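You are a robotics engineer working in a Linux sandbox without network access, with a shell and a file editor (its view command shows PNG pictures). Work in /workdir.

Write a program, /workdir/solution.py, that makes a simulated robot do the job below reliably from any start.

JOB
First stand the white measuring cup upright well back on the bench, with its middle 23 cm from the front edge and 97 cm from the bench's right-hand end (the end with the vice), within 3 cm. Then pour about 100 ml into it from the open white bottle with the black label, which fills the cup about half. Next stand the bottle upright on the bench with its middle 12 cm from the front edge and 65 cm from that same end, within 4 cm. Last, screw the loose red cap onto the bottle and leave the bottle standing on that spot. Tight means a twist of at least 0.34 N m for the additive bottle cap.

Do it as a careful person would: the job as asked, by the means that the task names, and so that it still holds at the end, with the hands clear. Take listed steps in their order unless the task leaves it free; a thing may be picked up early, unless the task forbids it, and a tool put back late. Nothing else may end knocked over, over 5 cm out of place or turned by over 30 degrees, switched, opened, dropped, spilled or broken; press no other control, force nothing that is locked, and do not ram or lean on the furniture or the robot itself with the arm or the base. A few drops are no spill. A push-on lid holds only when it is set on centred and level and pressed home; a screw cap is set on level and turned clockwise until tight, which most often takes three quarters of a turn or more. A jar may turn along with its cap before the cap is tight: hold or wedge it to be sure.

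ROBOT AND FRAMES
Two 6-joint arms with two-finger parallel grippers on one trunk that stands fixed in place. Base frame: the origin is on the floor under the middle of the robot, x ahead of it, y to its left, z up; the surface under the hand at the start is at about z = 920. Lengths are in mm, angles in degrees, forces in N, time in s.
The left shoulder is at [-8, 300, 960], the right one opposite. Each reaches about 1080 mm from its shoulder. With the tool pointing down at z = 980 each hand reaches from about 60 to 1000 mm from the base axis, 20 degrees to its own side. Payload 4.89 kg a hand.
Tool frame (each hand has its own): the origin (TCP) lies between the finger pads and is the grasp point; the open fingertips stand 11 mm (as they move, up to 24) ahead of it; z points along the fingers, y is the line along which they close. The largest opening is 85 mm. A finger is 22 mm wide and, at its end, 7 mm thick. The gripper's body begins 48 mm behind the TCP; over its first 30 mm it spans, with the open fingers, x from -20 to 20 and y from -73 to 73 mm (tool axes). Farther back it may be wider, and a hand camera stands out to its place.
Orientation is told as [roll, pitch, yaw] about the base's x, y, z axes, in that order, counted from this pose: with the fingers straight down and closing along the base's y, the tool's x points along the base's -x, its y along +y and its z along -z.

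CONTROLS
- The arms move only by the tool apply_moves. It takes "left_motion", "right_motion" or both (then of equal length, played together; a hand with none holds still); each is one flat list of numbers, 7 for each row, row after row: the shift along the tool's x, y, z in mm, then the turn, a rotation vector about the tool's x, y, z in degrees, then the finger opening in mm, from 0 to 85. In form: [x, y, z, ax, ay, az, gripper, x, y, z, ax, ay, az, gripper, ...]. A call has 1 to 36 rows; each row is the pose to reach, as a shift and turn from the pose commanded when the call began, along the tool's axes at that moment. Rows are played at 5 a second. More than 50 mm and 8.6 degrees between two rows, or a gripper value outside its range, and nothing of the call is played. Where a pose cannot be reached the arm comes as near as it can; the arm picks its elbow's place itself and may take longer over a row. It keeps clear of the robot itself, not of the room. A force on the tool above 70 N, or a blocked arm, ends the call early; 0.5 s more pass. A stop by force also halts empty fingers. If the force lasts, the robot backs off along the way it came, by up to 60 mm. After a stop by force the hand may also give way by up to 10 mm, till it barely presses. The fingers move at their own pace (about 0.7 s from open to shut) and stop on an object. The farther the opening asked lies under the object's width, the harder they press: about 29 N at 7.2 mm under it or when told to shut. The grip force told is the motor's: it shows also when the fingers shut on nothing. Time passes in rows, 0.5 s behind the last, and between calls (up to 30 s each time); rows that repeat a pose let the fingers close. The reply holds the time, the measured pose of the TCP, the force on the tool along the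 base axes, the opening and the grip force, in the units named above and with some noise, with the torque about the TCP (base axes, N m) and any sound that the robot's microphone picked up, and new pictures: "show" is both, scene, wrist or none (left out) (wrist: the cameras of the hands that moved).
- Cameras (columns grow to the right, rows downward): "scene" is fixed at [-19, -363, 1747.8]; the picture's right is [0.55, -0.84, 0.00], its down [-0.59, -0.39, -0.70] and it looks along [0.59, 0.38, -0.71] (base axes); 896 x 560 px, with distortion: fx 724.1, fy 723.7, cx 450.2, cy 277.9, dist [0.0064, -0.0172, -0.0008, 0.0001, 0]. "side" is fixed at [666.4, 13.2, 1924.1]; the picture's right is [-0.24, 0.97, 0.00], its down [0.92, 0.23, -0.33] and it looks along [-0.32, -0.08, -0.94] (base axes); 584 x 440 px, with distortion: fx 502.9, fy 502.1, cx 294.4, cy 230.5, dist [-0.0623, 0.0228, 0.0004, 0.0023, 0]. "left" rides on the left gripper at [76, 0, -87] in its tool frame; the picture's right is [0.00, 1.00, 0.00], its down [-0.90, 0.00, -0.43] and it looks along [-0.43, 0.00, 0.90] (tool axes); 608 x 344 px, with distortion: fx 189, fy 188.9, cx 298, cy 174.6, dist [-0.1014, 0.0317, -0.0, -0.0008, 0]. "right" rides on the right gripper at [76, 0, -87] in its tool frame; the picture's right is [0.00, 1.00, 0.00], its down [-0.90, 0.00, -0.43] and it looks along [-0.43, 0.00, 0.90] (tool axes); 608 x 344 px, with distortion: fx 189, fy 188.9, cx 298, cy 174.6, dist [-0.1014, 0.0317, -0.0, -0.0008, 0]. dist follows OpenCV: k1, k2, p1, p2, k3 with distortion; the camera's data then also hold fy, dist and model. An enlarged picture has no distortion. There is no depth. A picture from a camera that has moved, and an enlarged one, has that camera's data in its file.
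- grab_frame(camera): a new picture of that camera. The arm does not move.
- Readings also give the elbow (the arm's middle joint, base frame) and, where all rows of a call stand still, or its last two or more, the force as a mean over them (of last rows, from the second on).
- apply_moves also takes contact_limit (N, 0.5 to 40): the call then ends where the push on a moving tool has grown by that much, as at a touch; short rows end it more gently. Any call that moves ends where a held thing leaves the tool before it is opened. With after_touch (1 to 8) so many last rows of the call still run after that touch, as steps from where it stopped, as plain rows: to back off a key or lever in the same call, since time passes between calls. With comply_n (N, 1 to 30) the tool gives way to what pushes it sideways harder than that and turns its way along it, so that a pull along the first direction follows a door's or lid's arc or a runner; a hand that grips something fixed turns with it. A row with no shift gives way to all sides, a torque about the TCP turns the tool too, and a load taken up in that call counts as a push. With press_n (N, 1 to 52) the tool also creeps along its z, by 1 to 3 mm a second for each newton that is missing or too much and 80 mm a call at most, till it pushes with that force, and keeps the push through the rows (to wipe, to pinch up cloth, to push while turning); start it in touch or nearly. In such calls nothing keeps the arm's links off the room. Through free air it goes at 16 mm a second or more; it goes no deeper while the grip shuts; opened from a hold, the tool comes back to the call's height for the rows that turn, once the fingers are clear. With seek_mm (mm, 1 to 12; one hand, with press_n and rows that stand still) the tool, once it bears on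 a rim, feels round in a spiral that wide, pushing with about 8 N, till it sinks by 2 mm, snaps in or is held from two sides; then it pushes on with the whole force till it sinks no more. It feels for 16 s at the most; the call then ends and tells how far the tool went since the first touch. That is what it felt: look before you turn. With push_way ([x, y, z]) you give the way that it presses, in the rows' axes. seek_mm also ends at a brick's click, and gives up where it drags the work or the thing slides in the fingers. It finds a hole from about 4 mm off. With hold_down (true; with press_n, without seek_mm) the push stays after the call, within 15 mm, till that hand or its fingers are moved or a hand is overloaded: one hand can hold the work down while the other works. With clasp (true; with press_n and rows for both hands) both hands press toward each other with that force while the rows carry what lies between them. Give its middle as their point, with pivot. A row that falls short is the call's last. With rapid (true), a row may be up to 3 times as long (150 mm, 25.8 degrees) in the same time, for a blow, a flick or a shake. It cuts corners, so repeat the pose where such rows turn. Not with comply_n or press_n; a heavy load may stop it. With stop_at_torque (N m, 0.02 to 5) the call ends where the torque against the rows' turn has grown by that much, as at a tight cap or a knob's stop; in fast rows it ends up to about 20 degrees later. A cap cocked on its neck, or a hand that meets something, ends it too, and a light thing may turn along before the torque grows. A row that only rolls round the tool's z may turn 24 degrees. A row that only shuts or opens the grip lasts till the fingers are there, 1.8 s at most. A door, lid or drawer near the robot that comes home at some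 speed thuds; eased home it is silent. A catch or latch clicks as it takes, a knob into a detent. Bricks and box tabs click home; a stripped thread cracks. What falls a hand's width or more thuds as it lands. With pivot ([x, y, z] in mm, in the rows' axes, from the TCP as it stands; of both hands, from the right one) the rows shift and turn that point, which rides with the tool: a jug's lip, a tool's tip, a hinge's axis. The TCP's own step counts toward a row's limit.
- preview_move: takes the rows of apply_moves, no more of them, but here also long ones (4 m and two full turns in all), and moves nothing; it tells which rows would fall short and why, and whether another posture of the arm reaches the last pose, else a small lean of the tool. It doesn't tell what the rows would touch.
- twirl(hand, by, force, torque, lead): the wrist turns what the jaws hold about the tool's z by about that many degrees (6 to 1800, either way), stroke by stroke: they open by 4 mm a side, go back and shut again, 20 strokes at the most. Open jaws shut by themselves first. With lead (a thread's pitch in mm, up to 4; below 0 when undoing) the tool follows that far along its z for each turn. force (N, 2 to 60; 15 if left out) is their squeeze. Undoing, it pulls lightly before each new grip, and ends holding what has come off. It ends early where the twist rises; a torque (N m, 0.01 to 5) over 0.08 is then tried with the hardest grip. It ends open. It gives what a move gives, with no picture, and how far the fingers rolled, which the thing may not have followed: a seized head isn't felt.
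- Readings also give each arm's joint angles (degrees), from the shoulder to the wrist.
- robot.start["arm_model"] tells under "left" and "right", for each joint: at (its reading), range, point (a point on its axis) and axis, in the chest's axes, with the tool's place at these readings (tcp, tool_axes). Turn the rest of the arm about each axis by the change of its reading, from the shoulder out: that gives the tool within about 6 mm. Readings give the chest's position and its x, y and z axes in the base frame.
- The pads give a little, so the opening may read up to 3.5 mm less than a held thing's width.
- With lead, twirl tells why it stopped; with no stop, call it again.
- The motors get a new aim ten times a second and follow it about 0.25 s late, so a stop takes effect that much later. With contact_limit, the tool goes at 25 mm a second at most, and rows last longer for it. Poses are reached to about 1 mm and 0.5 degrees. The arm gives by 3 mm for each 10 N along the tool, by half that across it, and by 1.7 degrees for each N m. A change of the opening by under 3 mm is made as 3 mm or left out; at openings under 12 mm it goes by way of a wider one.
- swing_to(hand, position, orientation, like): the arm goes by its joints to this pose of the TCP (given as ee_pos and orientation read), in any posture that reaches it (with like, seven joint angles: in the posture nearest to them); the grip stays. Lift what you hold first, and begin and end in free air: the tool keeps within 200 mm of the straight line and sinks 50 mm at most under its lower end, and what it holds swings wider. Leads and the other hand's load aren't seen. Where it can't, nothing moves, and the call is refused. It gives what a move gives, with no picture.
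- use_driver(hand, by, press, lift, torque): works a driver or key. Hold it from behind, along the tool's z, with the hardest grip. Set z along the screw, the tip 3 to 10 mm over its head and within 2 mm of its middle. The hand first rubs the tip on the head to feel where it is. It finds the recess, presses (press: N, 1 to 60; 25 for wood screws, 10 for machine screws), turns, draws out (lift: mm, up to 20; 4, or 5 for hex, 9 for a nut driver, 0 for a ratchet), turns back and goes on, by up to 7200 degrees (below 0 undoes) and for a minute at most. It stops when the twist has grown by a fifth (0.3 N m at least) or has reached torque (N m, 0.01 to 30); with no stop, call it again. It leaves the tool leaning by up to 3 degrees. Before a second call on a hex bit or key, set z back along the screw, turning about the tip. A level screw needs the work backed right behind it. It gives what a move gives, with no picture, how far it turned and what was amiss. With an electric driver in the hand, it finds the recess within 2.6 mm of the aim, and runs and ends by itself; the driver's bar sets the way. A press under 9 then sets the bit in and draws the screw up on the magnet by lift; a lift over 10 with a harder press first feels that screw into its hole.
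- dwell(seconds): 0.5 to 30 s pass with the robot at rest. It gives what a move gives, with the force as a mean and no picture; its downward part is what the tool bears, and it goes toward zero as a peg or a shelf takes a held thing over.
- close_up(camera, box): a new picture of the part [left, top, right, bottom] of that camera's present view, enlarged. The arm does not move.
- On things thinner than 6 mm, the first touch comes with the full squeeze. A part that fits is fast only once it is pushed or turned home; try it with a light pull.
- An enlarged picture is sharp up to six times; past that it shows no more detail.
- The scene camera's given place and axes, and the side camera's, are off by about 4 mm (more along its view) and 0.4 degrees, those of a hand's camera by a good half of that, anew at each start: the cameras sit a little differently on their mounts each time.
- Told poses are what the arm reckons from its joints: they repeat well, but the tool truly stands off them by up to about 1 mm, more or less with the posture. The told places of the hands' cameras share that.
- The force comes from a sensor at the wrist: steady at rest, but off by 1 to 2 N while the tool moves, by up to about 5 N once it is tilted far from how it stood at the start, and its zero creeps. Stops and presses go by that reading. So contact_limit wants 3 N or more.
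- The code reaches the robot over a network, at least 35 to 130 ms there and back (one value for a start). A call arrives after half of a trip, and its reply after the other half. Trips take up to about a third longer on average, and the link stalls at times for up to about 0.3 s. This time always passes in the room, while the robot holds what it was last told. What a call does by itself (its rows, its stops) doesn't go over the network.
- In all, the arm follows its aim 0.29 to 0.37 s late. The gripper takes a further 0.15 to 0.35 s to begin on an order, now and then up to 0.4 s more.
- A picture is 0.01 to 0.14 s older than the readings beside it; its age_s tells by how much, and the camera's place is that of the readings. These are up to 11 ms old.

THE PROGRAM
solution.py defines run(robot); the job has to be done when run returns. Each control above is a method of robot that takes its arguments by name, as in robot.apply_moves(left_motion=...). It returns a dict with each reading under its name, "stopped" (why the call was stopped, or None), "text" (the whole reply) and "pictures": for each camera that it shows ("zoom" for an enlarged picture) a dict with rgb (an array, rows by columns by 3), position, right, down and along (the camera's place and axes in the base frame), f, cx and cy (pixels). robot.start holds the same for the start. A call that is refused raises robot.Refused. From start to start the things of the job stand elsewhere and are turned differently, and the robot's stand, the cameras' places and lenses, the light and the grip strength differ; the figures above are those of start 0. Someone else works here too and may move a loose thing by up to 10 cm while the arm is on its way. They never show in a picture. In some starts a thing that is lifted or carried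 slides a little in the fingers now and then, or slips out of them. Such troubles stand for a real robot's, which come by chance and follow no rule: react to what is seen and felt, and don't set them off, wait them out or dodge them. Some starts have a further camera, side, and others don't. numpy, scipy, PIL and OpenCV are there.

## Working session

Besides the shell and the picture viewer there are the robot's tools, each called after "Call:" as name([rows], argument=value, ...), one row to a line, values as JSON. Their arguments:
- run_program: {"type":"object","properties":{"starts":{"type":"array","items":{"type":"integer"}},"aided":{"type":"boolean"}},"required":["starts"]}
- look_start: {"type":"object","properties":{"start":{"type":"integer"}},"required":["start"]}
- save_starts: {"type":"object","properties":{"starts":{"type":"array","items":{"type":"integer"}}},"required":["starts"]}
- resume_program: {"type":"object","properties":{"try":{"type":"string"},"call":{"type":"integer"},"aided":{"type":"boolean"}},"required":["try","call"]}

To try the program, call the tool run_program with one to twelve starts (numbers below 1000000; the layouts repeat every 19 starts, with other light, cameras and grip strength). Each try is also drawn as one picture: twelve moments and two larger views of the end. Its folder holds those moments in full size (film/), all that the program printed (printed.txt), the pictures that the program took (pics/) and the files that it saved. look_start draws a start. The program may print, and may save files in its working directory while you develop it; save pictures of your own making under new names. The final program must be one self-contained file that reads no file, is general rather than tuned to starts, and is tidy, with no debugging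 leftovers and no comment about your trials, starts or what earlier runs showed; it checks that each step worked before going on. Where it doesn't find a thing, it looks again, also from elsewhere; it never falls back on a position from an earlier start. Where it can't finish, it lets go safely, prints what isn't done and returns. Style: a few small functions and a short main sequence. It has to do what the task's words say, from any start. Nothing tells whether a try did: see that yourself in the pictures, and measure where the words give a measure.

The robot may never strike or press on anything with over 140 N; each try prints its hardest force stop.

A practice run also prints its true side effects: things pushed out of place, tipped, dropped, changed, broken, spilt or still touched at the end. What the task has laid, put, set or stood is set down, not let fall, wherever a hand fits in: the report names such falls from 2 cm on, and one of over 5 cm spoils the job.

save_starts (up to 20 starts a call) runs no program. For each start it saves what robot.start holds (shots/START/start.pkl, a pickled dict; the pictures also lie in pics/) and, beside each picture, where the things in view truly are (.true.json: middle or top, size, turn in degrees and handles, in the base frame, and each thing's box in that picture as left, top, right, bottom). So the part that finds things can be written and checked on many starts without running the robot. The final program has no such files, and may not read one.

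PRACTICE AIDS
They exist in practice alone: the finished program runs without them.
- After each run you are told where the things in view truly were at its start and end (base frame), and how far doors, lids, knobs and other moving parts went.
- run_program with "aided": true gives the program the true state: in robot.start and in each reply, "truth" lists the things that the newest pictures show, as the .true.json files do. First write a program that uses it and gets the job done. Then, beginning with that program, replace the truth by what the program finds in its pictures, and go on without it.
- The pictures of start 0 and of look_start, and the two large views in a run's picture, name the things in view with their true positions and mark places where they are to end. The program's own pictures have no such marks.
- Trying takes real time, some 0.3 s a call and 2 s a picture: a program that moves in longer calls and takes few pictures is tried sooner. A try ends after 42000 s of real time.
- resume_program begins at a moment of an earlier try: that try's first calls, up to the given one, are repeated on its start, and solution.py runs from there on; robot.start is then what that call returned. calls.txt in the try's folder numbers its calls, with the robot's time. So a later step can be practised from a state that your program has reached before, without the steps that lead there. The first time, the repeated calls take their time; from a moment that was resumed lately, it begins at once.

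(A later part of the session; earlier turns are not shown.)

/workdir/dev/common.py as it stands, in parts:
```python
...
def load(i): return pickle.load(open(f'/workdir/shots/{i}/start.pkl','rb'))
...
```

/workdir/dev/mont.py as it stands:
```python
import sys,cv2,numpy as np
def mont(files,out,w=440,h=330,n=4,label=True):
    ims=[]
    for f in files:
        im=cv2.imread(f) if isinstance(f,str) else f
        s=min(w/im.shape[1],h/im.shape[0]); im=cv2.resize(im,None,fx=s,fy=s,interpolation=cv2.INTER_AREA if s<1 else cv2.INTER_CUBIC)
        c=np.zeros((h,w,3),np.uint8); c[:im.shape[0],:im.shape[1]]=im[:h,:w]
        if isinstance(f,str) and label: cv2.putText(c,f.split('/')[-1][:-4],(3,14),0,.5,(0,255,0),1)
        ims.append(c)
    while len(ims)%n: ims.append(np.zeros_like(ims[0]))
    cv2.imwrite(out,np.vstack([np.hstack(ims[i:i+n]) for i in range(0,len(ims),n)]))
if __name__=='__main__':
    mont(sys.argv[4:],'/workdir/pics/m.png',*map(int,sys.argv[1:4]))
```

View /workdir/pics/m.png

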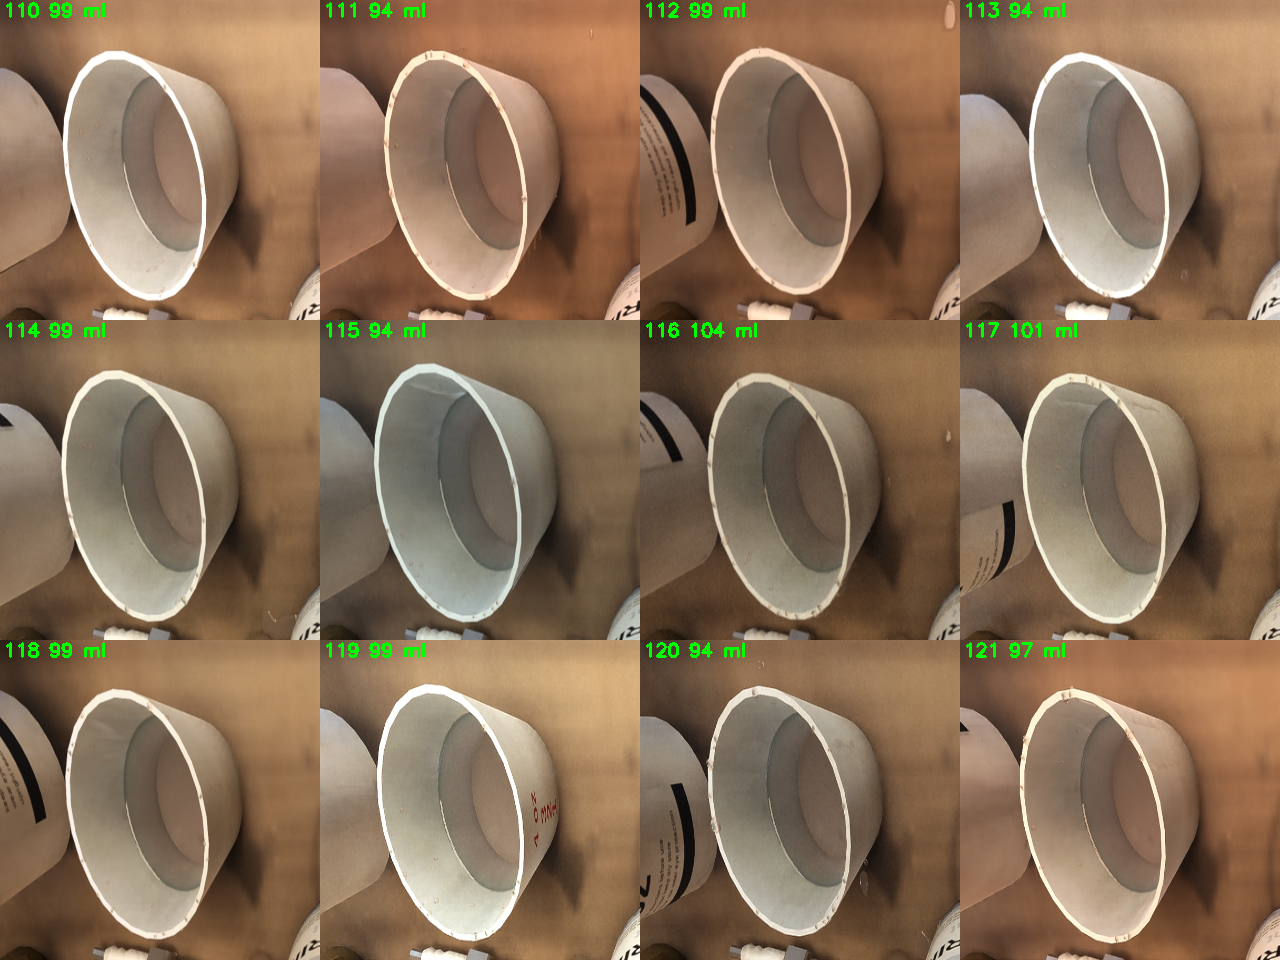

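View /workdir/runs/022_start114/film.png

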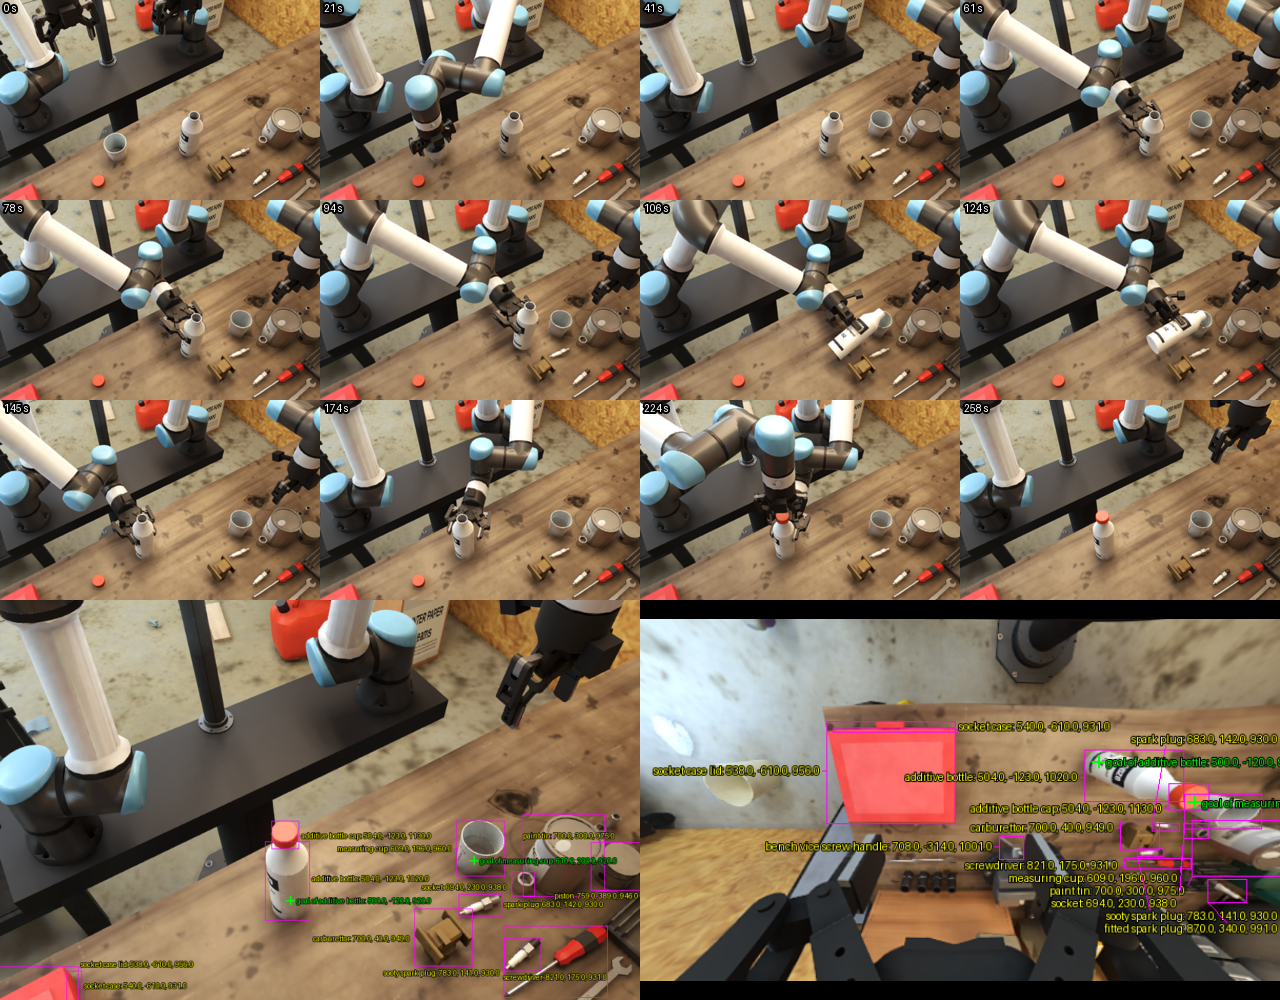

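Call:
run_program(starts=[122,4711,20250,31337,77777,123456,250001,400400,555123,707070,868686,999999])

```text
start 122: the program ran to its end; ended at 237 s after 245 calls; force stops 0; side effects: none; picture: runs/023_start122/film.png
truly, at the start (base frame, mm): measuring cup middle [503.0, -129.0, 960.0], turned -102.0 degrees; long workbench top [830.0, 450.0, 920.0], turned 180.0 degrees; additive bottle middle [662.0, -402.0, 1020.0], turned -40.0 degrees; carburettor middle [700.0, 40.0, 949.0], turned -90.0 degrees; additive bottle cap middle [520.0, -300.0, 929.0], turned 180.0 degrees; spark plug middle [683.0, 142.0, 930.0], turned -100.0 degrees
truly, at the end (base frame, mm): measuring cup middle [610.0, 200.0, 960.0], turned -103.0 degrees; long workbench top [830.0, 450.0, 920.0], turned 180.0 degrees; additive bottle middle [503.0, -122.0, 1020.0], turned -41.0 degrees; paint tin middle [700.0, 300.0, 975.0], turned -90.0 degrees; socket case lid middle [538.0, -610.0, 956.0], turned to -0.0 degrees (shut 0.0, open 115.0); socket middle [694.0, 230.0, 938.0], turned -88.0 degrees; additive bottle cap middle [503.0, -122.0, 1130.0], turned -73.0 degrees; spark plug middle [683.0, 142.0, 930.0], turned -100.0 degrees; carburettor middle [700.0, 40.0, 949.0], turned -90.0 degrees; socket case middle [540.0, -610.0, 931.0], turned -90.0 degrees; sooty spark plug middle [783.0, 141.0, 930.0], turned -85.0 degrees; bench vice screw handle middle [708.0, -314.0, 1001.0], turned to 840.0 degrees (shut 0.0, open 4800.0); socket middle [693.0, 381.0, 937.0], turned -86.0 degrees; screwdriver middle [821.0, 175.0, 931.0], turned -93.0 degrees; piston middle [759.0, 389.0, 946.0], turned -92.0 degrees; fitted spark plug middle [870.0,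 340.0, 991.0], turned -176.0 degrees
truly, parts that move: bench vice screw handle turns from 0 (shut) to 4800 (open) degrees: 840 at the start, 840 to 840 on the way, 840 at the end; bench vice jaw slides from 0 (shut) to 80 (open) mm: 14 at the start, 14 to 14 on the way, 14 at the end; chain splitter lever turns from 0 (shut) to 70 (open) degrees: -0 at the start, -0 to -0 on the way, -0 at the end; chain splitter ram slides from 0 (shut) to 28 (open) mm: -0 at the start, -0 to -0 on the way, -0 at the end; socket case lid turns from 0 (shut) to 115 (open) degrees: -0 at the start, -0 to -0 on the way, -0 at the end; spark test button slides from 0 (shut) to 5 (open) mm: -0 at the start, -0 to -0 on the way, -0 at the end
the cup holds about 94 ml
the right hand was stopped: stopped in row 4 (right hand): the held thing left the tool; the commanded pose is now the measured one
the job is done

start 4711: the program ran to its end; ended at 220 s after 217 calls; force stops 0; side effects: none; picture: runs/023_start4711/film.png
truly, at the start (base frame, mm): measuring cup middle [441.0, 236.0, 960.0], turned 83.0 degrees; long workbench top [830.0, 450.0, 920.0], turned -180.0 degrees; additive bottle middle [660.0, -95.0, 1020.0], turned -13.0 degrees
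truly, at the end (base frame, mm): measuring cup middle [606.0, 198.0, 960.0], turned 80.0 degrees; long workbench top [830.0, 450.0, 920.0], turned -180.0 degrees; additive bottle middle [499.0, -123.0, 1020.0], turned -21.0 degrees; paint tin middle [700.0, 300.0, 975.0], turned -90.0 degrees; socket case lid middle [538.0, -610.0, 956.0], turned to -0.0 degrees (shut 0.0, open 115.0); additive bottle cap middle [499.0, -123.0, 1130.0], turned -93.0 degrees; socket middle [694.0, 230.0, 938.0], turned -88.0 degrees; spark plug middle [683.0, 142.0, 930.0], turned -100.0 degrees; carburettor middle [700.0, 40.0, 949.0], turned -90.0 degrees; socket case middle [540.0, -610.0, 931.0], turned -90.0 degrees; sooty spark plug middle [783.0, 142.0, 930.0], turned -85.0 degrees; bench vice screw handle middle [708.0, -314.0, 1001.0], turned to 840.0 degrees (shut 0.0, open 4800.0); socket middle [693.0, 381.0, 937.0], turned -86.0 degrees; screwdriver middle [821.0, 176.0, 931.0], turned -93.0 degrees; piston middle [759.0, 389.0, 946.0], turned -92.0 degrees; fitted spark plug middle [870.0, 340.0, 991.0], turned -176.0 degrees
truly, parts that move: bench vice screw handle turns from 0 (shut) to 4800 (open) degrees: 840 at the start, 840 to 840 on the way, 840 at the end; bench vice jaw slides from 0 (shut) to 80 (open) mm: 14 at the start, 14 to 14 on the way, 14 at the end; chain splitter ram slides from 0 (shut) to 28 (open) mm: -0 at the start, -0 to -0 on the way, -0 at the end; chain splitter lever turns from 0 (shut) to 70 (open) degrees: -0 at the start, -0 to -0 on the way, -0 at the end; socket case lid turns from 0 (shut) to 115 (open) degrees: -0 at the start, -0 to -0 on the way, -0 at the end; spark test button slides from 0 (shut) to 5 (open) mm: -0 at the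 start, -0 to -0 on the way, -0 at the end
the cup holds about 101 ml
the job is done

start 20250: the program ran to its end; ended at 227 s after 222 calls; force stops 0; side effects: none; picture: runs/023_start20250/film.png
truly, at the start (base frame, mm): measuring cup middle [497.0, 62.0, 960.0], turned 102.0 degrees; long workbench top [830.0, 450.0, 920.0], turned -180.0 degrees; additive bottle middle [596.0, -278.0, 1020.0], turned 24.0 degrees; additive bottle cap middle [520.0, -300.0, 929.0], turned 180.0 degrees; carburettor middle [700.0, 40.0, 949.0], turned -90.0 degrees; bench vice screw handle middle [708.0, -314.0, 1001.0], turned to 840.0 degrees (shut 0.0, open 4800.0)
truly, at the end (base frame, mm): measuring cup middle [609.0, 195.0, 960.0], turned 103.0 degrees; long workbench top [830.0, 450.0, 920.0], turned -180.0 degrees; additive bottle middle [505.0, -124.0, 1020.0], turned 1.0 degrees; paint tin middle [700.0, 300.0, 975.0], turned -90.0 degrees; socket case lid middle [538.0, -610.0, 956.0], turned to -0.0 degrees (shut 0.0, open 115.0); additive bottle cap middle [505.0, -124.0, 1130.0], turned -97.0 degrees; socket middle [694.0, 230.0, 938.0], turned -88.0 degrees; spark plug middle [683.0, 142.0, 930.0], turned -100.0 degrees; carburettor middle [700.0, 40.0, 949.0], turned -90.0 degrees; socket case middle [540.0, -610.0, 931.0], turned -90.0 degrees; sooty spark plug middle [783.0, 142.0, 930.0], turned -85.0 degrees; bench vice screw handle middle [708.0, -314.0, 1001.0], turned to 840.0 degrees (shut 0.0, open 4800.0); socket middle [693.0, 381.0, 937.0], turned -86.0 degrees; screwdriver middle [821.0, 176.0, 931.0], turned -93.0 degrees; piston middle [759.0, 389.0, 946.0], turned -92.0 degrees; fitted spark plug middle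 [870.0, 340.0, 991.0], turned -176.0 degrees
truly, parts that move: bench vice screw handle turns from 0 (shut) to 4800 (open) degrees: 840 at the start, 840 to 840 on the way, 840 at the end; bench vice jaw slides from 0 (shut) to 80 (open) mm: 14 at the start, 14 to 14 on the way, 14 at the end; chain splitter lever turns from 0 (shut) to 70 (open) degrees: -0 at the start, -0 to -0 on the way, -0 at the end; chain splitter ram slides from 0 (shut) to 28 (open) mm: -0 at the start, -0 to -0 on the way, -0 at the end; socket case lid turns from 0 (shut) to 115 (open) degrees: -0 at the start, -0 to -0 on the way, -0 at the end; spark test button slides from 0 (shut) to 5 (open) mm: -0 at the start, -0 to -0 on the way, -0 at the end
the cup holds about 103 ml
the job is done

start 31337: the program ran to its end; ended at 235 s after 224 calls; force stops 0; side effects: none; picture: runs/023_start31337/film.png
truly, at the start (base frame, mm): measuring cup middle [520.0, 135.0, 960.0], turned 7.0 degrees; long workbench top [830.0, 450.0, 920.0], turned -180.0 degrees; additive bottle middle [537.0, -148.0, 1020.0], turned 118.0 degrees
truly, at the end (base frame, mm): measuring cup middle [610.0, 197.0, 960.0], turned 6.0 degrees; long workbench top [830.0, 450.0, 920.0], turned -180.0 degrees; additive bottle middle [501.0, -124.0, 1020.0], turned 105.0 degrees; paint tin middle [700.0, 300.0, 975.0], turned -90.0 degrees; socket case lid middle [538.0, -610.0, 956.0], turned to -0.0 degrees (shut 0.0, open 115.0); socket middle [694.0, 230.0, 938.0], turned -88.0 degrees; additive bottle cap middle [501.0, -124.0, 1130.0], turned -93.0 degrees; spark plug middle [683.0, 142.0, 930.0], turned -100.0 degrees; carburettor middle [700.0, 40.0, 949.0],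 turned -90.0 degrees; socket case middle [540.0, -610.0, 931.0], turned -90.0 degrees; sooty spark plug middle [783.0, 142.0, 930.0], turned -85.0 degrees; bench vice screw handle middle [708.0, -314.0, 1001.0], turned to 840.0 degrees (shut 0.0, open 4800.0); socket middle [693.0, 381.0, 937.0], turned -86.0 degrees; screwdriver middle [821.0, 176.0, 931.0], turned -93.0 degrees; piston middle [759.0, 389.0, 946.0], turned -92.0 degrees; fitted spark plug middle [870.0, 340.0, 991.0], turned -176.0 degrees
truly, parts that move: bench vice screw handle turns from 0 (shut) to 4800 (open) degrees: 840 at the start, 840 to 840 on the way, 840 at the end; bench vice jaw slides from 0 (shut) to 80 (open) mm: 14 at the start, 14 to 14 on the way, 14 at the end; chain splitter lever turns from 0 (shut) to 70 (open) degrees: -0 at the start, -0 to -0 on the way, -0 at the end; chain splitter ram slides from 0 (shut) to 28 (open) mm: -0 at the start, -0 to -0 on the way, -0 at the end; socket case lid turns from 0 (shut) to 115 (open) degrees: -0 at the start, -0 to -0 on the way, -0 at the end; spark test button slides from 0 (shut) to 5 (open) mm: -0 at the start, -0 to -0 on the way, -0 at the end
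the cup holds about 103 ml
the job is done

start 77777: the program ran to its end; ended at 234 s after 228 calls; force stops 0; side effects: none; picture: runs/023_start77777/film.png
truly, at the start (base frame, mm): measuring cup middle [526.0, -20.0, 960.0], turned 3.0 degrees; long workbench top [830.0, 400.0, 920.0], turned 180.0 degrees; additive bottle middle [535.0, -144.0, 1020.0], turned -173.0 degrees; additive bottle cap middle [520.0, -350.0, 929.0], turned 180.0 degrees; bench vice screw handle middle [708.0, -364.0, 1001.0], turned to 840.0 degrees (shut 0.0, open 4800.0); spark plug middle [683.0, 92.0, 930.0], turned -100.0 degrees; carburettor middle [700.0, -10.0, 949.0], turned -90.0 degrees; paint tin middle [700.0, 250.0, 975.0], turned -90.0 degrees; socket middle [694.0, 180.0, 938.0], turned -88.0 degrees
truly, at the end (base frame, mm): measuring cup middle [610.0, 157.0, 960.0], turned 3.0 degrees; long workbench top [830.0, 400.0, 920.0], turned 180.0 degrees; additive bottle middle [495.0, -164.0, 1020.0], turned -180.0 degrees; paint tin middle [700.0, 250.0, 975.0], turned -90.0 degrees; additive bottle cap middle [495.0, -164.0, 1129.0], turned -98.0 degrees; socket middle [694.0, 180.0, 938.0], turned -88.0 degrees; spark plug middle [683.0, 92.0, 930.0], turned -100.0 degrees; socket case lid middle [538.0, -660.0, 956.0], turned to -0.0 degrees (shut 0.0, open 115.0); carburettor middle [700.0, -10.0, 949.0], turned -90.0 degrees; bench vice screw handle middle [708.0, -364.0, 1001.0], turned to 840.0 degrees (shut 0.0, open 4800.0); socket middle [693.0, 331.0, 937.0], turned -86.0 degrees; sooty spark plug middle [783.0, 91.0, 930.0], turned -85.0 degrees; socket case middle [540.0, -660.0, 931.0], turned -90.0 degrees; screwdriver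 middle [821.0, 125.0, 931.0], turned -93.0 degrees; piston middle [759.0, 339.0, 946.0], turned -92.0 degrees; fitted spark plug middle [870.0, 290.0, 991.0], turned -176.0 degrees
truly, parts that move: bench vice screw handle turns from 0 (shut) to 4800 (open) degrees: 840 at the start, 840 to 840 on the way, 840 at the end; bench vice jaw slides from 0 (shut) to 80 (open) mm: 14 at the start, 14 to 14 on the way, 14 at the end; chain splitter lever turns from 0 (shut) to 70 (open) degrees: -0 at the start, -0 to -0 on the way, -0 at the end; chain splitter ram slides from 0 (shut) to 28 (open) mm: -0 at the start, -0 to -0 on the way, -0 at the end; socket case lid turns from 0 (shut) to 115 (open) degrees: -0 at the start, -0 to -0 on the way, -0 at the end; spark test button slides from 0 (shut) to 5 (open) mm: -0 at the start, -0 to -0 on the way, -0 at the end
the cup holds about 103 ml
the job is done

start 123456: the program ran to its end; ended at 228 s after 223 calls; force stops 0; side effects: none; picture: runs/023_start123456/film.png
truly, at the start (base frame, mm): measuring cup middle [619.0, 46.0, 960.0], turned 175.0 degrees; additive bottle middle [644.0, -42.0, 1020.0], turned -85.0 degrees
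truly, at the end (base frame, mm): measuring cup middle [656.0, 151.0, 960.0], turned 175.0 degrees; additive bottle middle [544.0, -170.0, 1020.0], turned -89.0 degrees; paint tin middle [750.0, 250.0, 975.0], turned -90.0 degrees; additive bottle cap middle [544.0, -170.0, 1130.0], turned -95.0 degrees; socket middle [744.0, 180.0, 938.0], turned -88.0 degrees; spark plug middle [733.0, 92.0, 930.0], turned -100.0 degrees; carburettor middle [750.0, -10.0, 949.0], turned -90.0 degrees; socket case lid middle [588.0, -660.0, 956.0], turned to -0.0 degrees (shut 0.0, open 115.0); sooty spark plug middle [833.0, 91.0, 930.0], turned -85.0 degrees; socket middle [743.0, 331.0, 937.0], turned -86.0 degrees; screwdriver middle [871.0, 125.0, 931.0], turned -93.0 degrees; piston middle [809.0, 339.0, 946.0], turned -92.0 degrees; bench vice screw handle middle [758.0, -364.0, 1001.0], turned to 840.0 degrees (shut 0.0, open 4800.0); socket case middle [590.0, -660.0, 931.0], turned -90.0 degrees; fitted spark plug middle [920.0, 290.0, 991.0], turned -176.0 degrees; socket middle [740.0, 375.0, 937.0], turned -87.0 degrees
truly, parts that move: bench vice screw handle turns from 0 (shut) to 4800 (open) degrees: 840 at the start, 840 to 840 on the way, 840 at the end; bench vice jaw slides from 0 (shut) to 80 (open) mm: 14 at the start, 14 to 14 on the way, 14 at the end; socket case lid turns from 0 (shut) to 115 (open) degrees: -0 at the start, -0 to -0 on the way, -0 at the end; spark test button slides from 0 (shut) to 5 (open) mm: -0 at the start, -0 to -0 on the way, -0 at the end
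the cup holds about 101 ml
the job is done

start 250001: the program ran to its end; ended at 216 s after 225 calls; force stops 0; side effects: none; picture: runs/023_start250001/film.png
truly, at the start (base frame, mm): measuring cup middle [441.0, 236.0, 960.0], turned 83.0 degrees; long workbench top [830.0, 450.0, 920.0], turned -180.0 degrees; additive bottle middle [660.0, -95.0, 1020.0], turned -13.0 degrees; paint tin middle [700.0, 300.0, 975.0], turned -90.0 degrees; spark plug middle [683.0, 142.0, 930.0], turned -100.0 degrees; socket middle [694.0, 230.0, 938.0], turned -88.0 degrees; carburettor middle [700.0, 40.0, 949.0], turned -90.0 degrees
truly, at the end (base frame, mm): measuring cup middle [609.0, 196.0, 960.0], turned 83.0 degrees; long workbench top [830.0, 450.0, 920.0], turned -180.0 degrees; additive bottle middle [504.0, -121.0, 1020.0], turned -18.0 degrees; paint tin middle [700.0, 300.0, 975.0], turned -90.0 degrees; additive bottle cap middle [504.0, -121.0, 1130.0], turned -92.0 degrees; socket case lid middle [538.0, -610.0, 956.0], turned to -0.0 degrees (shut 0.0, open 115.0); socket middle [694.0, 230.0, 938.0], turned -88.0 degrees; spark plug middle [683.0, 142.0, 930.0], turned -100.0 degrees; carburettor middle [700.0, 40.0, 949.0], turned -90.0 degrees; socket case middle [540.0, -610.0, 931.0], turned -90.0 degrees; sooty spark plug middle [783.0, 142.0, 930.0], turned -85.0 degrees; bench vice screw handle middle [708.0, -314.0, 1001.0], turned to 840.0 degrees (shut 0.0, open 4800.0); socket middle [693.0, 381.0, 937.0], turned -86.0 degrees; screwdriver middle [821.0, 176.0, 931.0], turned -93.0 degrees; piston middle [759.0, 389.0, 946.0], turned -92.0 degrees; fitted spark plug middle [870.0, 340.0, 991.0], turned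 -176.0 degrees
truly, parts that move: bench vice screw handle turns from 0 (shut) to 4800 (open) degrees: 840 at the start, 840 to 840 on the way, 840 at the end; bench vice jaw slides from 0 (shut) to 80 (open) mm: 14 at the start, 14 to 14 on the way, 14 at the end; chain splitter lever turns from 0 (shut) to 70 (open) degrees: -0 at the start, -0 to -0 on the way, -0 at the end; chain splitter ram slides from 0 (shut) to 28 (open) mm: -0 at the start, -0 to -0 on the way, -0 at the end; socket case lid turns from 0 (shut) to 115 (open) degrees: -0 at the start, -0 to -0 on the way, -0 at the end; spark test button slides from 0 (shut) to 5 (open) mm: -0 at the start, -0 to -0 on the way, -0 at the end
the cup holds about 97 ml
the job is done

start 400400: the program ran to its end; ended at 221 s after 228 calls; force stops 0; side effects: none; picture: runs/023_start400400/film.png
truly, at the start (base frame, mm): measuring cup middle [619.0, 46.0, 960.0], turned 175.0 degrees; additive bottle middle [644.0, -42.0, 1020.0], turned -85.0 degrees
truly, at the end (base frame, mm): measuring cup middle [656.0, 149.0, 960.0], turned 175.0 degrees; additive bottle middle [546.0, -172.0, 1020.0], turned -90.0 degrees; paint tin middle [750.0, 250.0, 975.0], turned -90.0 degrees; additive bottle cap middle [546.0, -172.0, 1130.0], turned -92.0 degrees; socket middle [744.0, 180.0, 938.0], turned -88.0 degrees; spark plug middle [733.0, 92.0, 930.0], turned -100.0 degrees; carburettor middle [750.0, -10.0, 949.0], turned -90.0 degrees; socket case lid middle [588.0, -660.0, 956.0], turned to -0.0 degrees (shut 0.0, open 115.0); sooty spark plug middle [833.0, 92.0, 930.0], turned -85.0 degrees; socket middle [743.0, 331.0, 937.0], turned -86.0 degrees; screwdriver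 middle [871.0, 126.0, 931.0], turned -93.0 degrees; piston middle [809.0, 339.0, 946.0], turned -92.0 degrees; bench vice screw handle middle [758.0, -364.0, 1001.0], turned to 840.0 degrees (shut 0.0, open 4800.0); socket case middle [590.0, -660.0, 931.0], turned -90.0 degrees; fitted spark plug middle [920.0, 290.0, 991.0], turned -176.0 degrees; socket middle [740.0, 375.0, 937.0], turned -87.0 degrees
truly, parts that move: bench vice screw handle turns from 0 (shut) to 4800 (open) degrees: 840 at the start, 840 to 840 on the way, 840 at the end; bench vice jaw slides from 0 (shut) to 80 (open) mm: 14 at the start, 14 to 14 on the way, 14 at the end; socket case lid turns from 0 (shut) to 115 (open) degrees: -0 at the start, -0 to -0 on the way, -0 at the end; spark test button slides from 0 (shut) to 5 (open) mm: -0 at the start, -0 to -0 on the way, -0 at the end
the cup holds about 101 ml
the job is done

start 555123: the program ran to its end; ended at 264 s after 260 calls; force stops 0; side effects: none; picture: runs/023_start555123/film.png
truly, at the start (base frame, mm): measuring cup middle [464.0, -206.0, 960.0], turned -5.0 degrees; additive bottle middle [573.0, 9.0, 1020.0], turned -48.0 degrees
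truly, at the end (base frame, mm): measuring cup middle [610.0, 200.0, 960.0], turned -8.0 degrees; long workbench top [830.0, 450.0, 920.0], turned -180.0 degrees; additive bottle middle [504.0, -122.0, 1020.0], turned -59.0 degrees; paint tin middle [700.0, 300.0, 975.0], turned -90.0 degrees; socket case lid middle [538.0, -610.0, 956.0], turned to -0.0 degrees (shut 0.0, open 115.0); socket middle [694.0, 230.0, 938.0], turned -88.0 degrees; additive bottle cap middle [504.0, -122.0, 1130.0], turned -96.0 degrees; spark plug middle [683.0, 142.0, 930.0], turned -100.0 degrees; carburettor middle [700.0, 40.0, 949.0], turned -90.0 degrees; socket case middle [540.0, -610.0, 931.0], turned -90.0 degrees; sooty spark plug middle [783.0, 142.0, 930.0], turned -85.0 degrees; socket middle [693.0, 381.0, 937.0], turned -86.0 degrees; bench vice screw handle middle [708.0, -314.0, 1001.0], turned to 840.0 degrees (shut 0.0, open 4800.0); screwdriver middle [821.0, 176.0, 931.0], turned -93.0 degrees; piston middle [759.0, 389.0, 946.0], turned -92.0 degrees; fitted spark plug middle [870.0, 340.0, 991.0], turned -176.0 degrees
truly, parts that move: bench vice screw handle turns from 0 (shut) to 4800 (open) degrees: 840 at the start, 840 to 840 on the way, 840 at the end; bench vice jaw slides from 0 (shut) to 80 (open) mm: 14 at the start, 14 to 14 on the way, 14 at the end; chain splitter lever turns from 0 (shut) to 70 (open) degrees: -0 at the start, -0 to -0 on the way, -0 at the end; chain splitter ram slides from 0 (shut) to 28 (open) mm: -0 at the start, -0 to -0 on the way, -0 at the end; socket case lid turns from 0 (shut) to 115 (open) degrees: -0 at the start, -0 to -0 on the way, -0 at the end; spark test button slides from 0 (shut) to 5 (open) mm: -0 at the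 start, -0 to -0 on the way, -0 at the end
the left hand cannot get at the cup
the cup holds about 109 ml
the job is done

start 707070: the program ran to its end; ended at 229 s after 223 calls; force stops 0; side effects: none; picture: runs/023_start707070/film.png
truly, at the start (base frame, mm): measuring cup middle [673.0, -51.0, 960.0], turned 9.0 degrees; long workbench top [830.0, 450.0, 920.0], turned 180.0 degrees; additive bottle middle [568.0, -224.0, 1020.0], turned -107.0 degrees; additive bottle cap middle [520.0, -300.0, 929.0], turned 180.0 degrees; bench vice screw handle middle [708.0, -314.0, 1001.0], turned to 840.0 degrees (shut 0.0, open 4800.0); bench vice jaw middle [785.0, -320.0, 999.0], slid to 14.0 (shut 0.0, open 80.0); piece of chain middle [760.0, -200.0, 925.0], turned -95.0 degrees; socket case lid middle [538.0, -610.0, 956.0], turned to -0.0 degrees (shut 0.0, open 115.0); socket case middle [540.0, -610.0, 931.0], turned -90.0 degrees
truly, at the end (base frame, mm): measuring cup middle [606.0, 198.0, 960.0], turned 10.0 degrees; long workbench top [830.0, 450.0, 920.0], turned 180.0 degrees; additive bottle middle [499.0, -121.0, 1020.0], turned -117.0 degrees; paint tin middle [700.0, 300.0, 975.0], turned -90.0 degrees; socket case lid middle [538.0, -610.0, 956.0], turned to -0.0 degrees (shut 0.0, open 115.0); additive bottle cap middle [499.0, -121.0, 1130.0], turned -94.0 degrees; socket middle [694.0, 230.0, 938.0], turned -88.0 degrees; spark plug middle [683.0, 142.0, 930.0], turned -100.0 degrees; carburettor middle [700.0, 40.0, 949.0], turned -90.0 degrees; socket case middle [540.0, -610.0, 931.0], turned -90.0 degrees; sooty spark plug middle [783.0, 141.0, 930.0], turned -85.0 degrees; bench vice screw handle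 middle [708.0, -314.0, 1001.0], turned to 840.0 degrees (shut 0.0, open 4800.0); socket middle [693.0, 381.0, 937.0], turned -86.0 degrees; screwdriver middle [821.0, 175.0, 931.0], turned -93.0 degrees; piston middle [759.0, 389.0, 946.0], turned -92.0 degrees; fitted spark plug middle [870.0, 340.0, 991.0], turned -176.0 degrees
truly, parts that move: bench vice screw handle turns from 0 (shut) to 4800 (open) degrees: 840 at the start, 840 to 840 on the way, 840 at the end; bench vice jaw slides from 0 (shut) to 80 (open) mm: 14 at the start, 14 to 14 on the way, 14 at the end; socket case lid turns from 0 (shut) to 115 (open) degrees: -0 at the start, -0 to -0 on the way, -0 at the end; chain splitter lever turns from 0 (shut) to 70 (open) degrees: -0 at the start, -0 to -0 on the way, -0 at the end; chain splitter ram slides from 0 (shut) to 28 (open) mm: -0 at the start, -0 to -0 on the way, -0 at the end; spark test button slides from 0 (shut) to 5 (open) mm: -0 at the start, -0 to -0 on the way, -0 at the end
the cup holds about 97 ml
the job is done

start 868686: the program ran to its end; ended at 230 s after 251 calls; force stops 0; side effects: none; picture: runs/023_start868686/film.png
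truly, at the start (base frame, mm): measuring cup middle [520.0, 135.0, 960.0], turned 7.0 degrees; long workbench top [830.0, 450.0, 920.0], turned -180.0 degrees; additive bottle middle [537.0, -148.0, 1020.0], turned 118.0 degrees; spark plug middle [683.0, 142.0, 930.0], turned -100.0 degrees; paint tin middle [700.0, 300.0, 975.0], turned -90.0 degrees; carburettor middle [700.0, 40.0, 949.0], turned -90.0 degrees; socket middle [694.0, 230.0, 938.0], turned -88.0 degrees; additive bottle cap middle [520.0, -300.0, 929.0], turned 180.0 degrees; socket middle [693.0, 381.0, 937.0], turned -86.0 degrees; sooty spark plug middle [783.0, 142.0, 930.0], turned -85.0 degrees
truly, at the end (base frame, mm): measuring cup middle [611.0, 197.0, 960.0], turned 8.0 degrees; long workbench top [830.0, 450.0, 920.0], turned -180.0 degrees; additive bottle middle [504.0, -121.0, 1020.0], turned 120.0 degrees; paint tin middle [700.0, 300.0, 975.0], turned -90.0 degrees; additive bottle cap middle [504.0, -121.0, 1129.0], turned -90.0 degrees; socket case lid middle [538.0, -610.0, 956.0], turned to -0.0 degrees (shut 0.0, open 115.0); socket middle [694.0, 230.0, 938.0], turned -88.0 degrees; spark plug middle [683.0, 142.0, 930.0], turned -100.0 degrees; carburettor middle [700.0, 40.0, 949.0], turned -90.0 degrees; socket case middle [540.0, -610.0, 931.0], turned -90.0 degrees; sooty spark plug middle [783.0, 142.0, 930.0], turned -85.0 degrees; bench vice screw handle middle [708.0, -314.0, 1001.0], turned to 840.0 degrees (shut 0.0, open 4800.0); socket middle [693.0, 381.0, 937.0], turned -86.0 degrees; screwdriver middle [821.0, 176.0, 931.0], turned -93.0 degrees; piston middle [759.0, 389.0, 946.0], turned -92.0 degrees; fitted spark plug middle [870.0, 340.0, 991.0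], turned -176.0 degrees
truly, parts that move: bench vice screw handle turns from 0 (shut) to 4800 (open) degrees: 840 at the start, 840 to 840 on the way, 840 at the end; bench vice jaw slides from 0 (shut) to 80 (open) mm: 14 at the start, 14 to 14 on the way, 14 at the end; chain splitter lever turns from 0 (shut) to 70 (open) degrees: -0 at the start, -0 to -0 on the way, -0 at the end; chain splitter ram slides from 0 (shut) to 28 (open) mm: -0 at the start, -0 to -0 on the way, -0 at the end; socket case lid turns from 0 (shut) to 115 (open) degrees: -0 at the start, -0 to -0 on the way, -0 at the end; spark test button slides from 0 (shut) to 5 (open) mm: -0 at the start, -0 to -0 on the way, -0 at the end
the cup holds about 91 ml
the job is done

start 999999: the program ran to its end; ended at 224 s after 220 calls; force stops 0; side effects: none; picture: runs/023_start999999/film.png
truly, at the start (base frame, mm): measuring cup middle [526.0, -20.0, 960.0], turned 3.0 degrees; long workbench top [830.0, 400.0, 920.0], turned 180.0 degrees; additive bottle middle [535.0, -144.0, 1020.0], turned -173.0 degrees; carburettor middle [700.0, -10.0, 949.0], turned -90.0 degrees; spark plug middle [683.0, 92.0, 930.0], turned -100.0 degrees; socket middle [694.0, 180.0, 938.0], turned -88.0 degrees
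truly, at the end (base frame, mm): measuring cup middle [609.0, 153.0, 960.0], turned 3.0 degrees; long workbench top [830.0, 400.0, 920.0], turned 180.0 degrees; additive bottle middle [497.0, -169.0, 1020.0], turned 179.0 degrees; paint tin middle [700.0, 250.0, 975.0], turned -90.0 degrees; additive bottle cap middle [497.0, -169.0, 1129.0], turned -97.0 degrees; socket middle [694.0, 180.0, 938.0], turned -88.0 degrees; spark plug middle [683.0, 92.0, 930.0], turned -100.0 degrees; carburettor middle [700.0, -10.0, 949.0], turned -90.0 degrees; socket case lid middle [538.0, -660.0, 956.0], turned to -0.0 degrees (shut 0.0, open 115.0); bench vice screw handle middle [708.0, -364.0, 1001.0], turned to 840.0 degrees (shut 0.0, open 4800.0); sooty spark plug middle [783.0, 91.0, 930.0], turned -85.0 degrees; socket middle [693.0, 331.0, 937.0], turned -86.0 degrees; socket case middle [540.0, -660.0, 931.0], turned -90.0 degrees; screwdriver middle [821.0, 125.0, 931.0], turned -93.0 degrees; piston middle [759.0, 339.0, 946.0], turned -92.0 degrees; fitted spark plug middle [870.0, 290.0, 991.0], turned -176.0 degrees
truly, parts that move: bench vice screw handle turns from 0 (shut) to 4800 (open) degrees: 840 at the start, 840 to 840 on the way, 840 at the end; bench vice jaw slides from 0 (shut) to 80 (open) mm: 14 at the start, 14 to 14 on the way, 14 at the end; chain splitter lever turns from 0 (shut) to 70 (open) degrees: -0 at the start, -0 to -0 on the way, -0 at the end; chain splitter ram slides from 0 (shut) to 28 (open) mm: -0 at the start, -0 to -0 on the way, -0 at the end; socket case lid turns from 0 (shut) to 115 (open) degrees: -0 at the start, -0 to -0 on the way, -0 at the end; spark test button slides from 0 (shut) to 5 (open) mm: -0 at the start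, -0 to -0 on the way, -0 at the end
the cup holds about 103 ml
the job is done
```

```bash
cd /workdir; sed -n 160,245p runs/023_start122/calls.txt | awk '{printf "%s:%s:%s ", $1,$2,$4}'; echo; ls runs/023_start122/pics/*.png | xargs -n1 basename | tail -40 | tr '\n' ' '
```

```text
160:113.3:apply_moves 161:114.7:apply_moves 162:116.6:apply_moves 163:116.6:grab_frame 164:118.8:apply_moves 165:120.3:apply_moves 166:124.5:swing_to 167:125.9:apply_moves 168:127.6:apply_moves 169:129.0:apply_moves 170:133.2:swing_to 171:134.1:apply_moves 172:136.4:apply_moves 173:136.5:grab_frame 174:138.2:apply_moves 175:138.2:grab_frame 176:139.3:apply_moves 177:139.4:grab_frame 178:140.7:apply_moves 179:140.7:grab_frame 180:141.6:apply_moves 181:143.9:apply_moves 182:143.9:grab_frame 183:146.3:apply_moves 184:146.3:close_up 185:147.4:apply_moves 186:147.4:close_up 187:148.3:apply_moves 188:149.8:apply_moves 189:149.8:grab_frame 190:151.1:apply_moves 191:151.1:grab_frame 192:152.4:apply_moves 193:152.4:close_up 194:153.7:apply_moves 195:155.8:apply_moves 196:155.8:close_up 197:157.7:apply_moves 198:157.7:close_up 199:158.9:apply_moves 200:160.5:apply_moves 201:161.6:apply_moves 202:161.6:close_up 203:162.7:apply_moves 204:162.7:close_up 205:163.6:apply_moves 206:165.1:apply_moves 207:165.1:grab_frame 208:167.0:apply_moves 209:167.1:grab_frame 210:168.3:apply_moves 211:168.4:grab_frame 212:169.7:apply_moves 213:169.7:close_up 214:171.0:apply_moves 215:172.6:apply_moves 216:172.7:close_up 217:174.5:apply_moves 218:174.6:close_up 219:176.1:apply_moves 220:176.1:close_up 221:177.0:apply_moves 222:177.0:close_up 223:178.8:apply_moves 224:206.0:twirl 225:207.0:apply_moves 226:208.5:apply_moves 227:210.1:apply_moves 228:210.2:close_up 229:211.6:apply_moves 230:212.4:apply_moves 231:213.8:apply_moves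 232:215.3:apply_moves 233:217.5:apply_moves 234:218.9:apply_moves 235:220.0:apply_moves 236:220.0:grab_frame 237:221.9:apply_moves 238:224.2:apply_moves 239:228.4:swing_to 240:229.8:apply_moves 241:232.7:apply_moves 242:232.7:grab_frame 243:234.3:apply_moves 244:236.1:apply_moves 245:237.2:apply_moves 
154_right.png 155_zoom.png 157_right.png 158_zoom.png 160_right.png 161_zoom.png 163_right.png 164_zoom.png 166_right.png 167_zoom.png 170_zoom.png 172_right.png 174_right.png 176_right.png 181_right.png 194_left.png 196_left.png 198_left.png 200_left.png 204_left.png 206_zoom.png 208_zoom.png 211_right.png 213_right.png 216_zoom.png 219_zoom.png 221_zoom.png 226_zoom.png 228_zoom.png 231_right.png 233_right.png 235_right.png 238_zoom.png 241_zoom.png 243_zoom.png 245_zoom.png 247_zoom.png 255_zoom.png 264_left.png 271_left.png 
```

View /workdir/runs/023_start122/film.png

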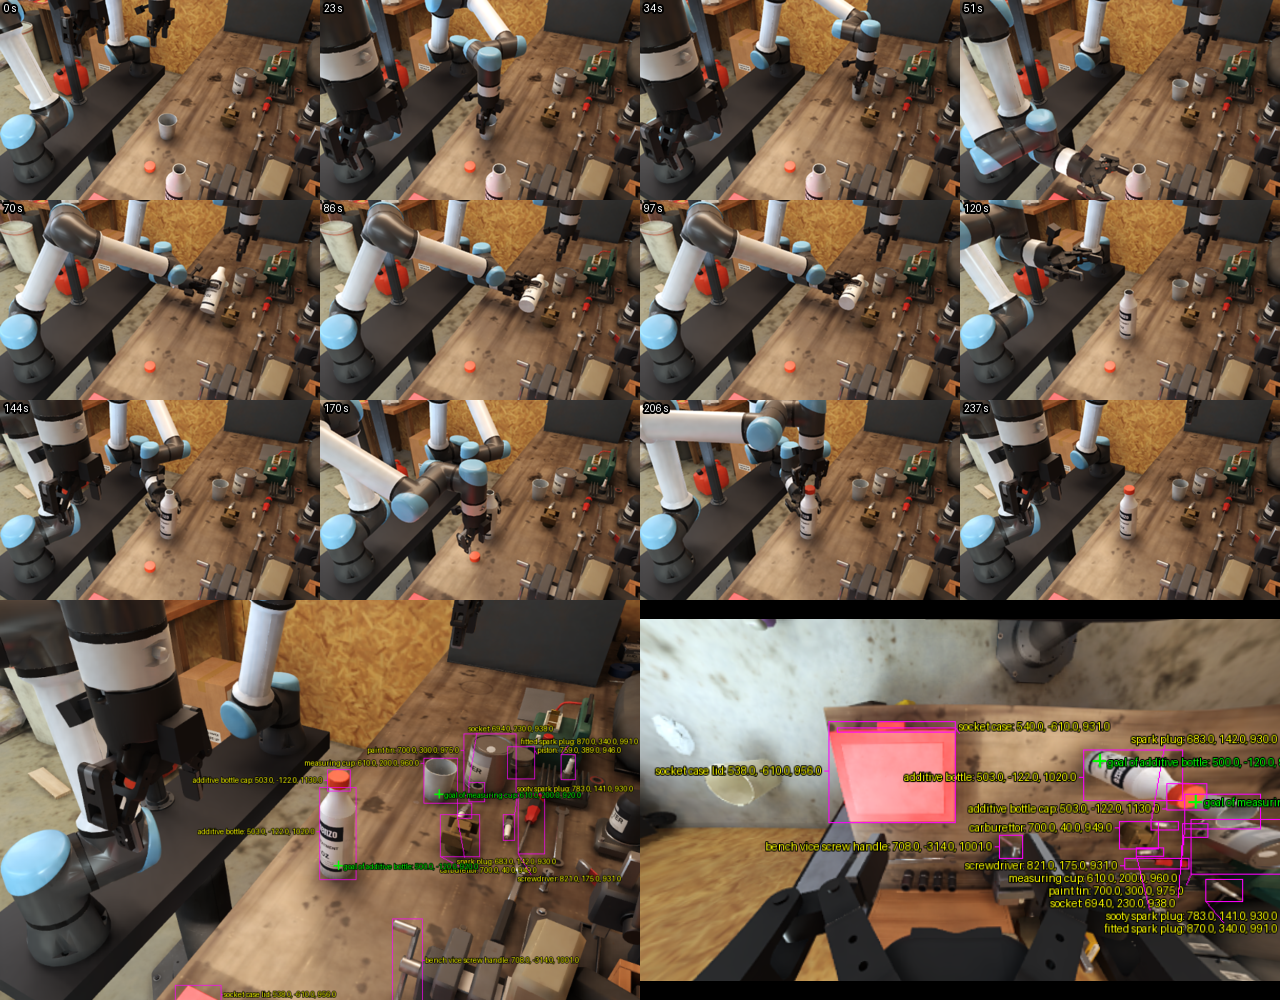

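```bash
cd /workdir/runs/023_start122/pics; python3 /workdir/dev/mont.py 320 240 4 219_zoom.png 221_zoom.png 231_right.png 233_right.png 235_right.png 238_zoom.png 241_zoom.png 255_zoom.png; cd /workdir; python3 - <<'EOF'
import json
for n in ('219_zoom','221_zoom','231_right','233_right','235_right','238_zoom','241_zoom'):
    print(n, json.load(open(f'runs/023_start122/pics/{n}.json'))['position'])
EOF
grep -n twirl runs/023_start4711/calls.txt; sed -n 160,197p runs/023_start4711/calls.txt | awk '{printf "%s:%s:%s ", $1,$2,$4}'
```

```text
219_zoom [446.8, -298.0, 1030.1]
221_zoom [446.1, -299.1, 1255.4]
231_right [445.0, -297.9, 1260.0]
233_right [445.4, -234.5, 1260.4]
235_right [444.4, -235.3, 1149.9]
238_zoom [443.6, -234.5, 1085.2]
241_zoom [444.2, -232.8, 1030.7]
196:196 187.1 s twirl
160:120.3:apply_moves 161:121.8:apply_moves 162:126.1:swing_to 163:126.9:apply_moves 164:130.1:apply_moves 165:130.1:grab_frame 166:132.7:apply_moves 167:132.8:grab_frame 168:133.9:apply_moves 169:133.9:grab_frame 170:135.3:apply_moves 171:135.3:grab_frame 172:136.3:apply_moves 173:138.7:apply_moves 174:138.7:grab_frame 175:142.0:apply_moves 176:142.0:close_up 177:144.2:apply_moves 178:144.2:close_up 179:145.1:apply_moves 180:146.6:apply_moves 181:146.7:grab_frame 182:148.0:apply_moves 183:148.0:grab_frame 184:149.3:apply_moves 185:149.4:close_up 186:150.7:apply_moves 187:153.0:apply_moves 188:153.0:close_up 189:154.9:apply_moves 190:155.0:close_up 191:156.9:apply_moves 192:156.9:close_up 193:157.8:apply_moves 194:157.9:close_up 195:159.5:apply_moves 196:187.1:twirl 197:188.5:apply_moves 
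```

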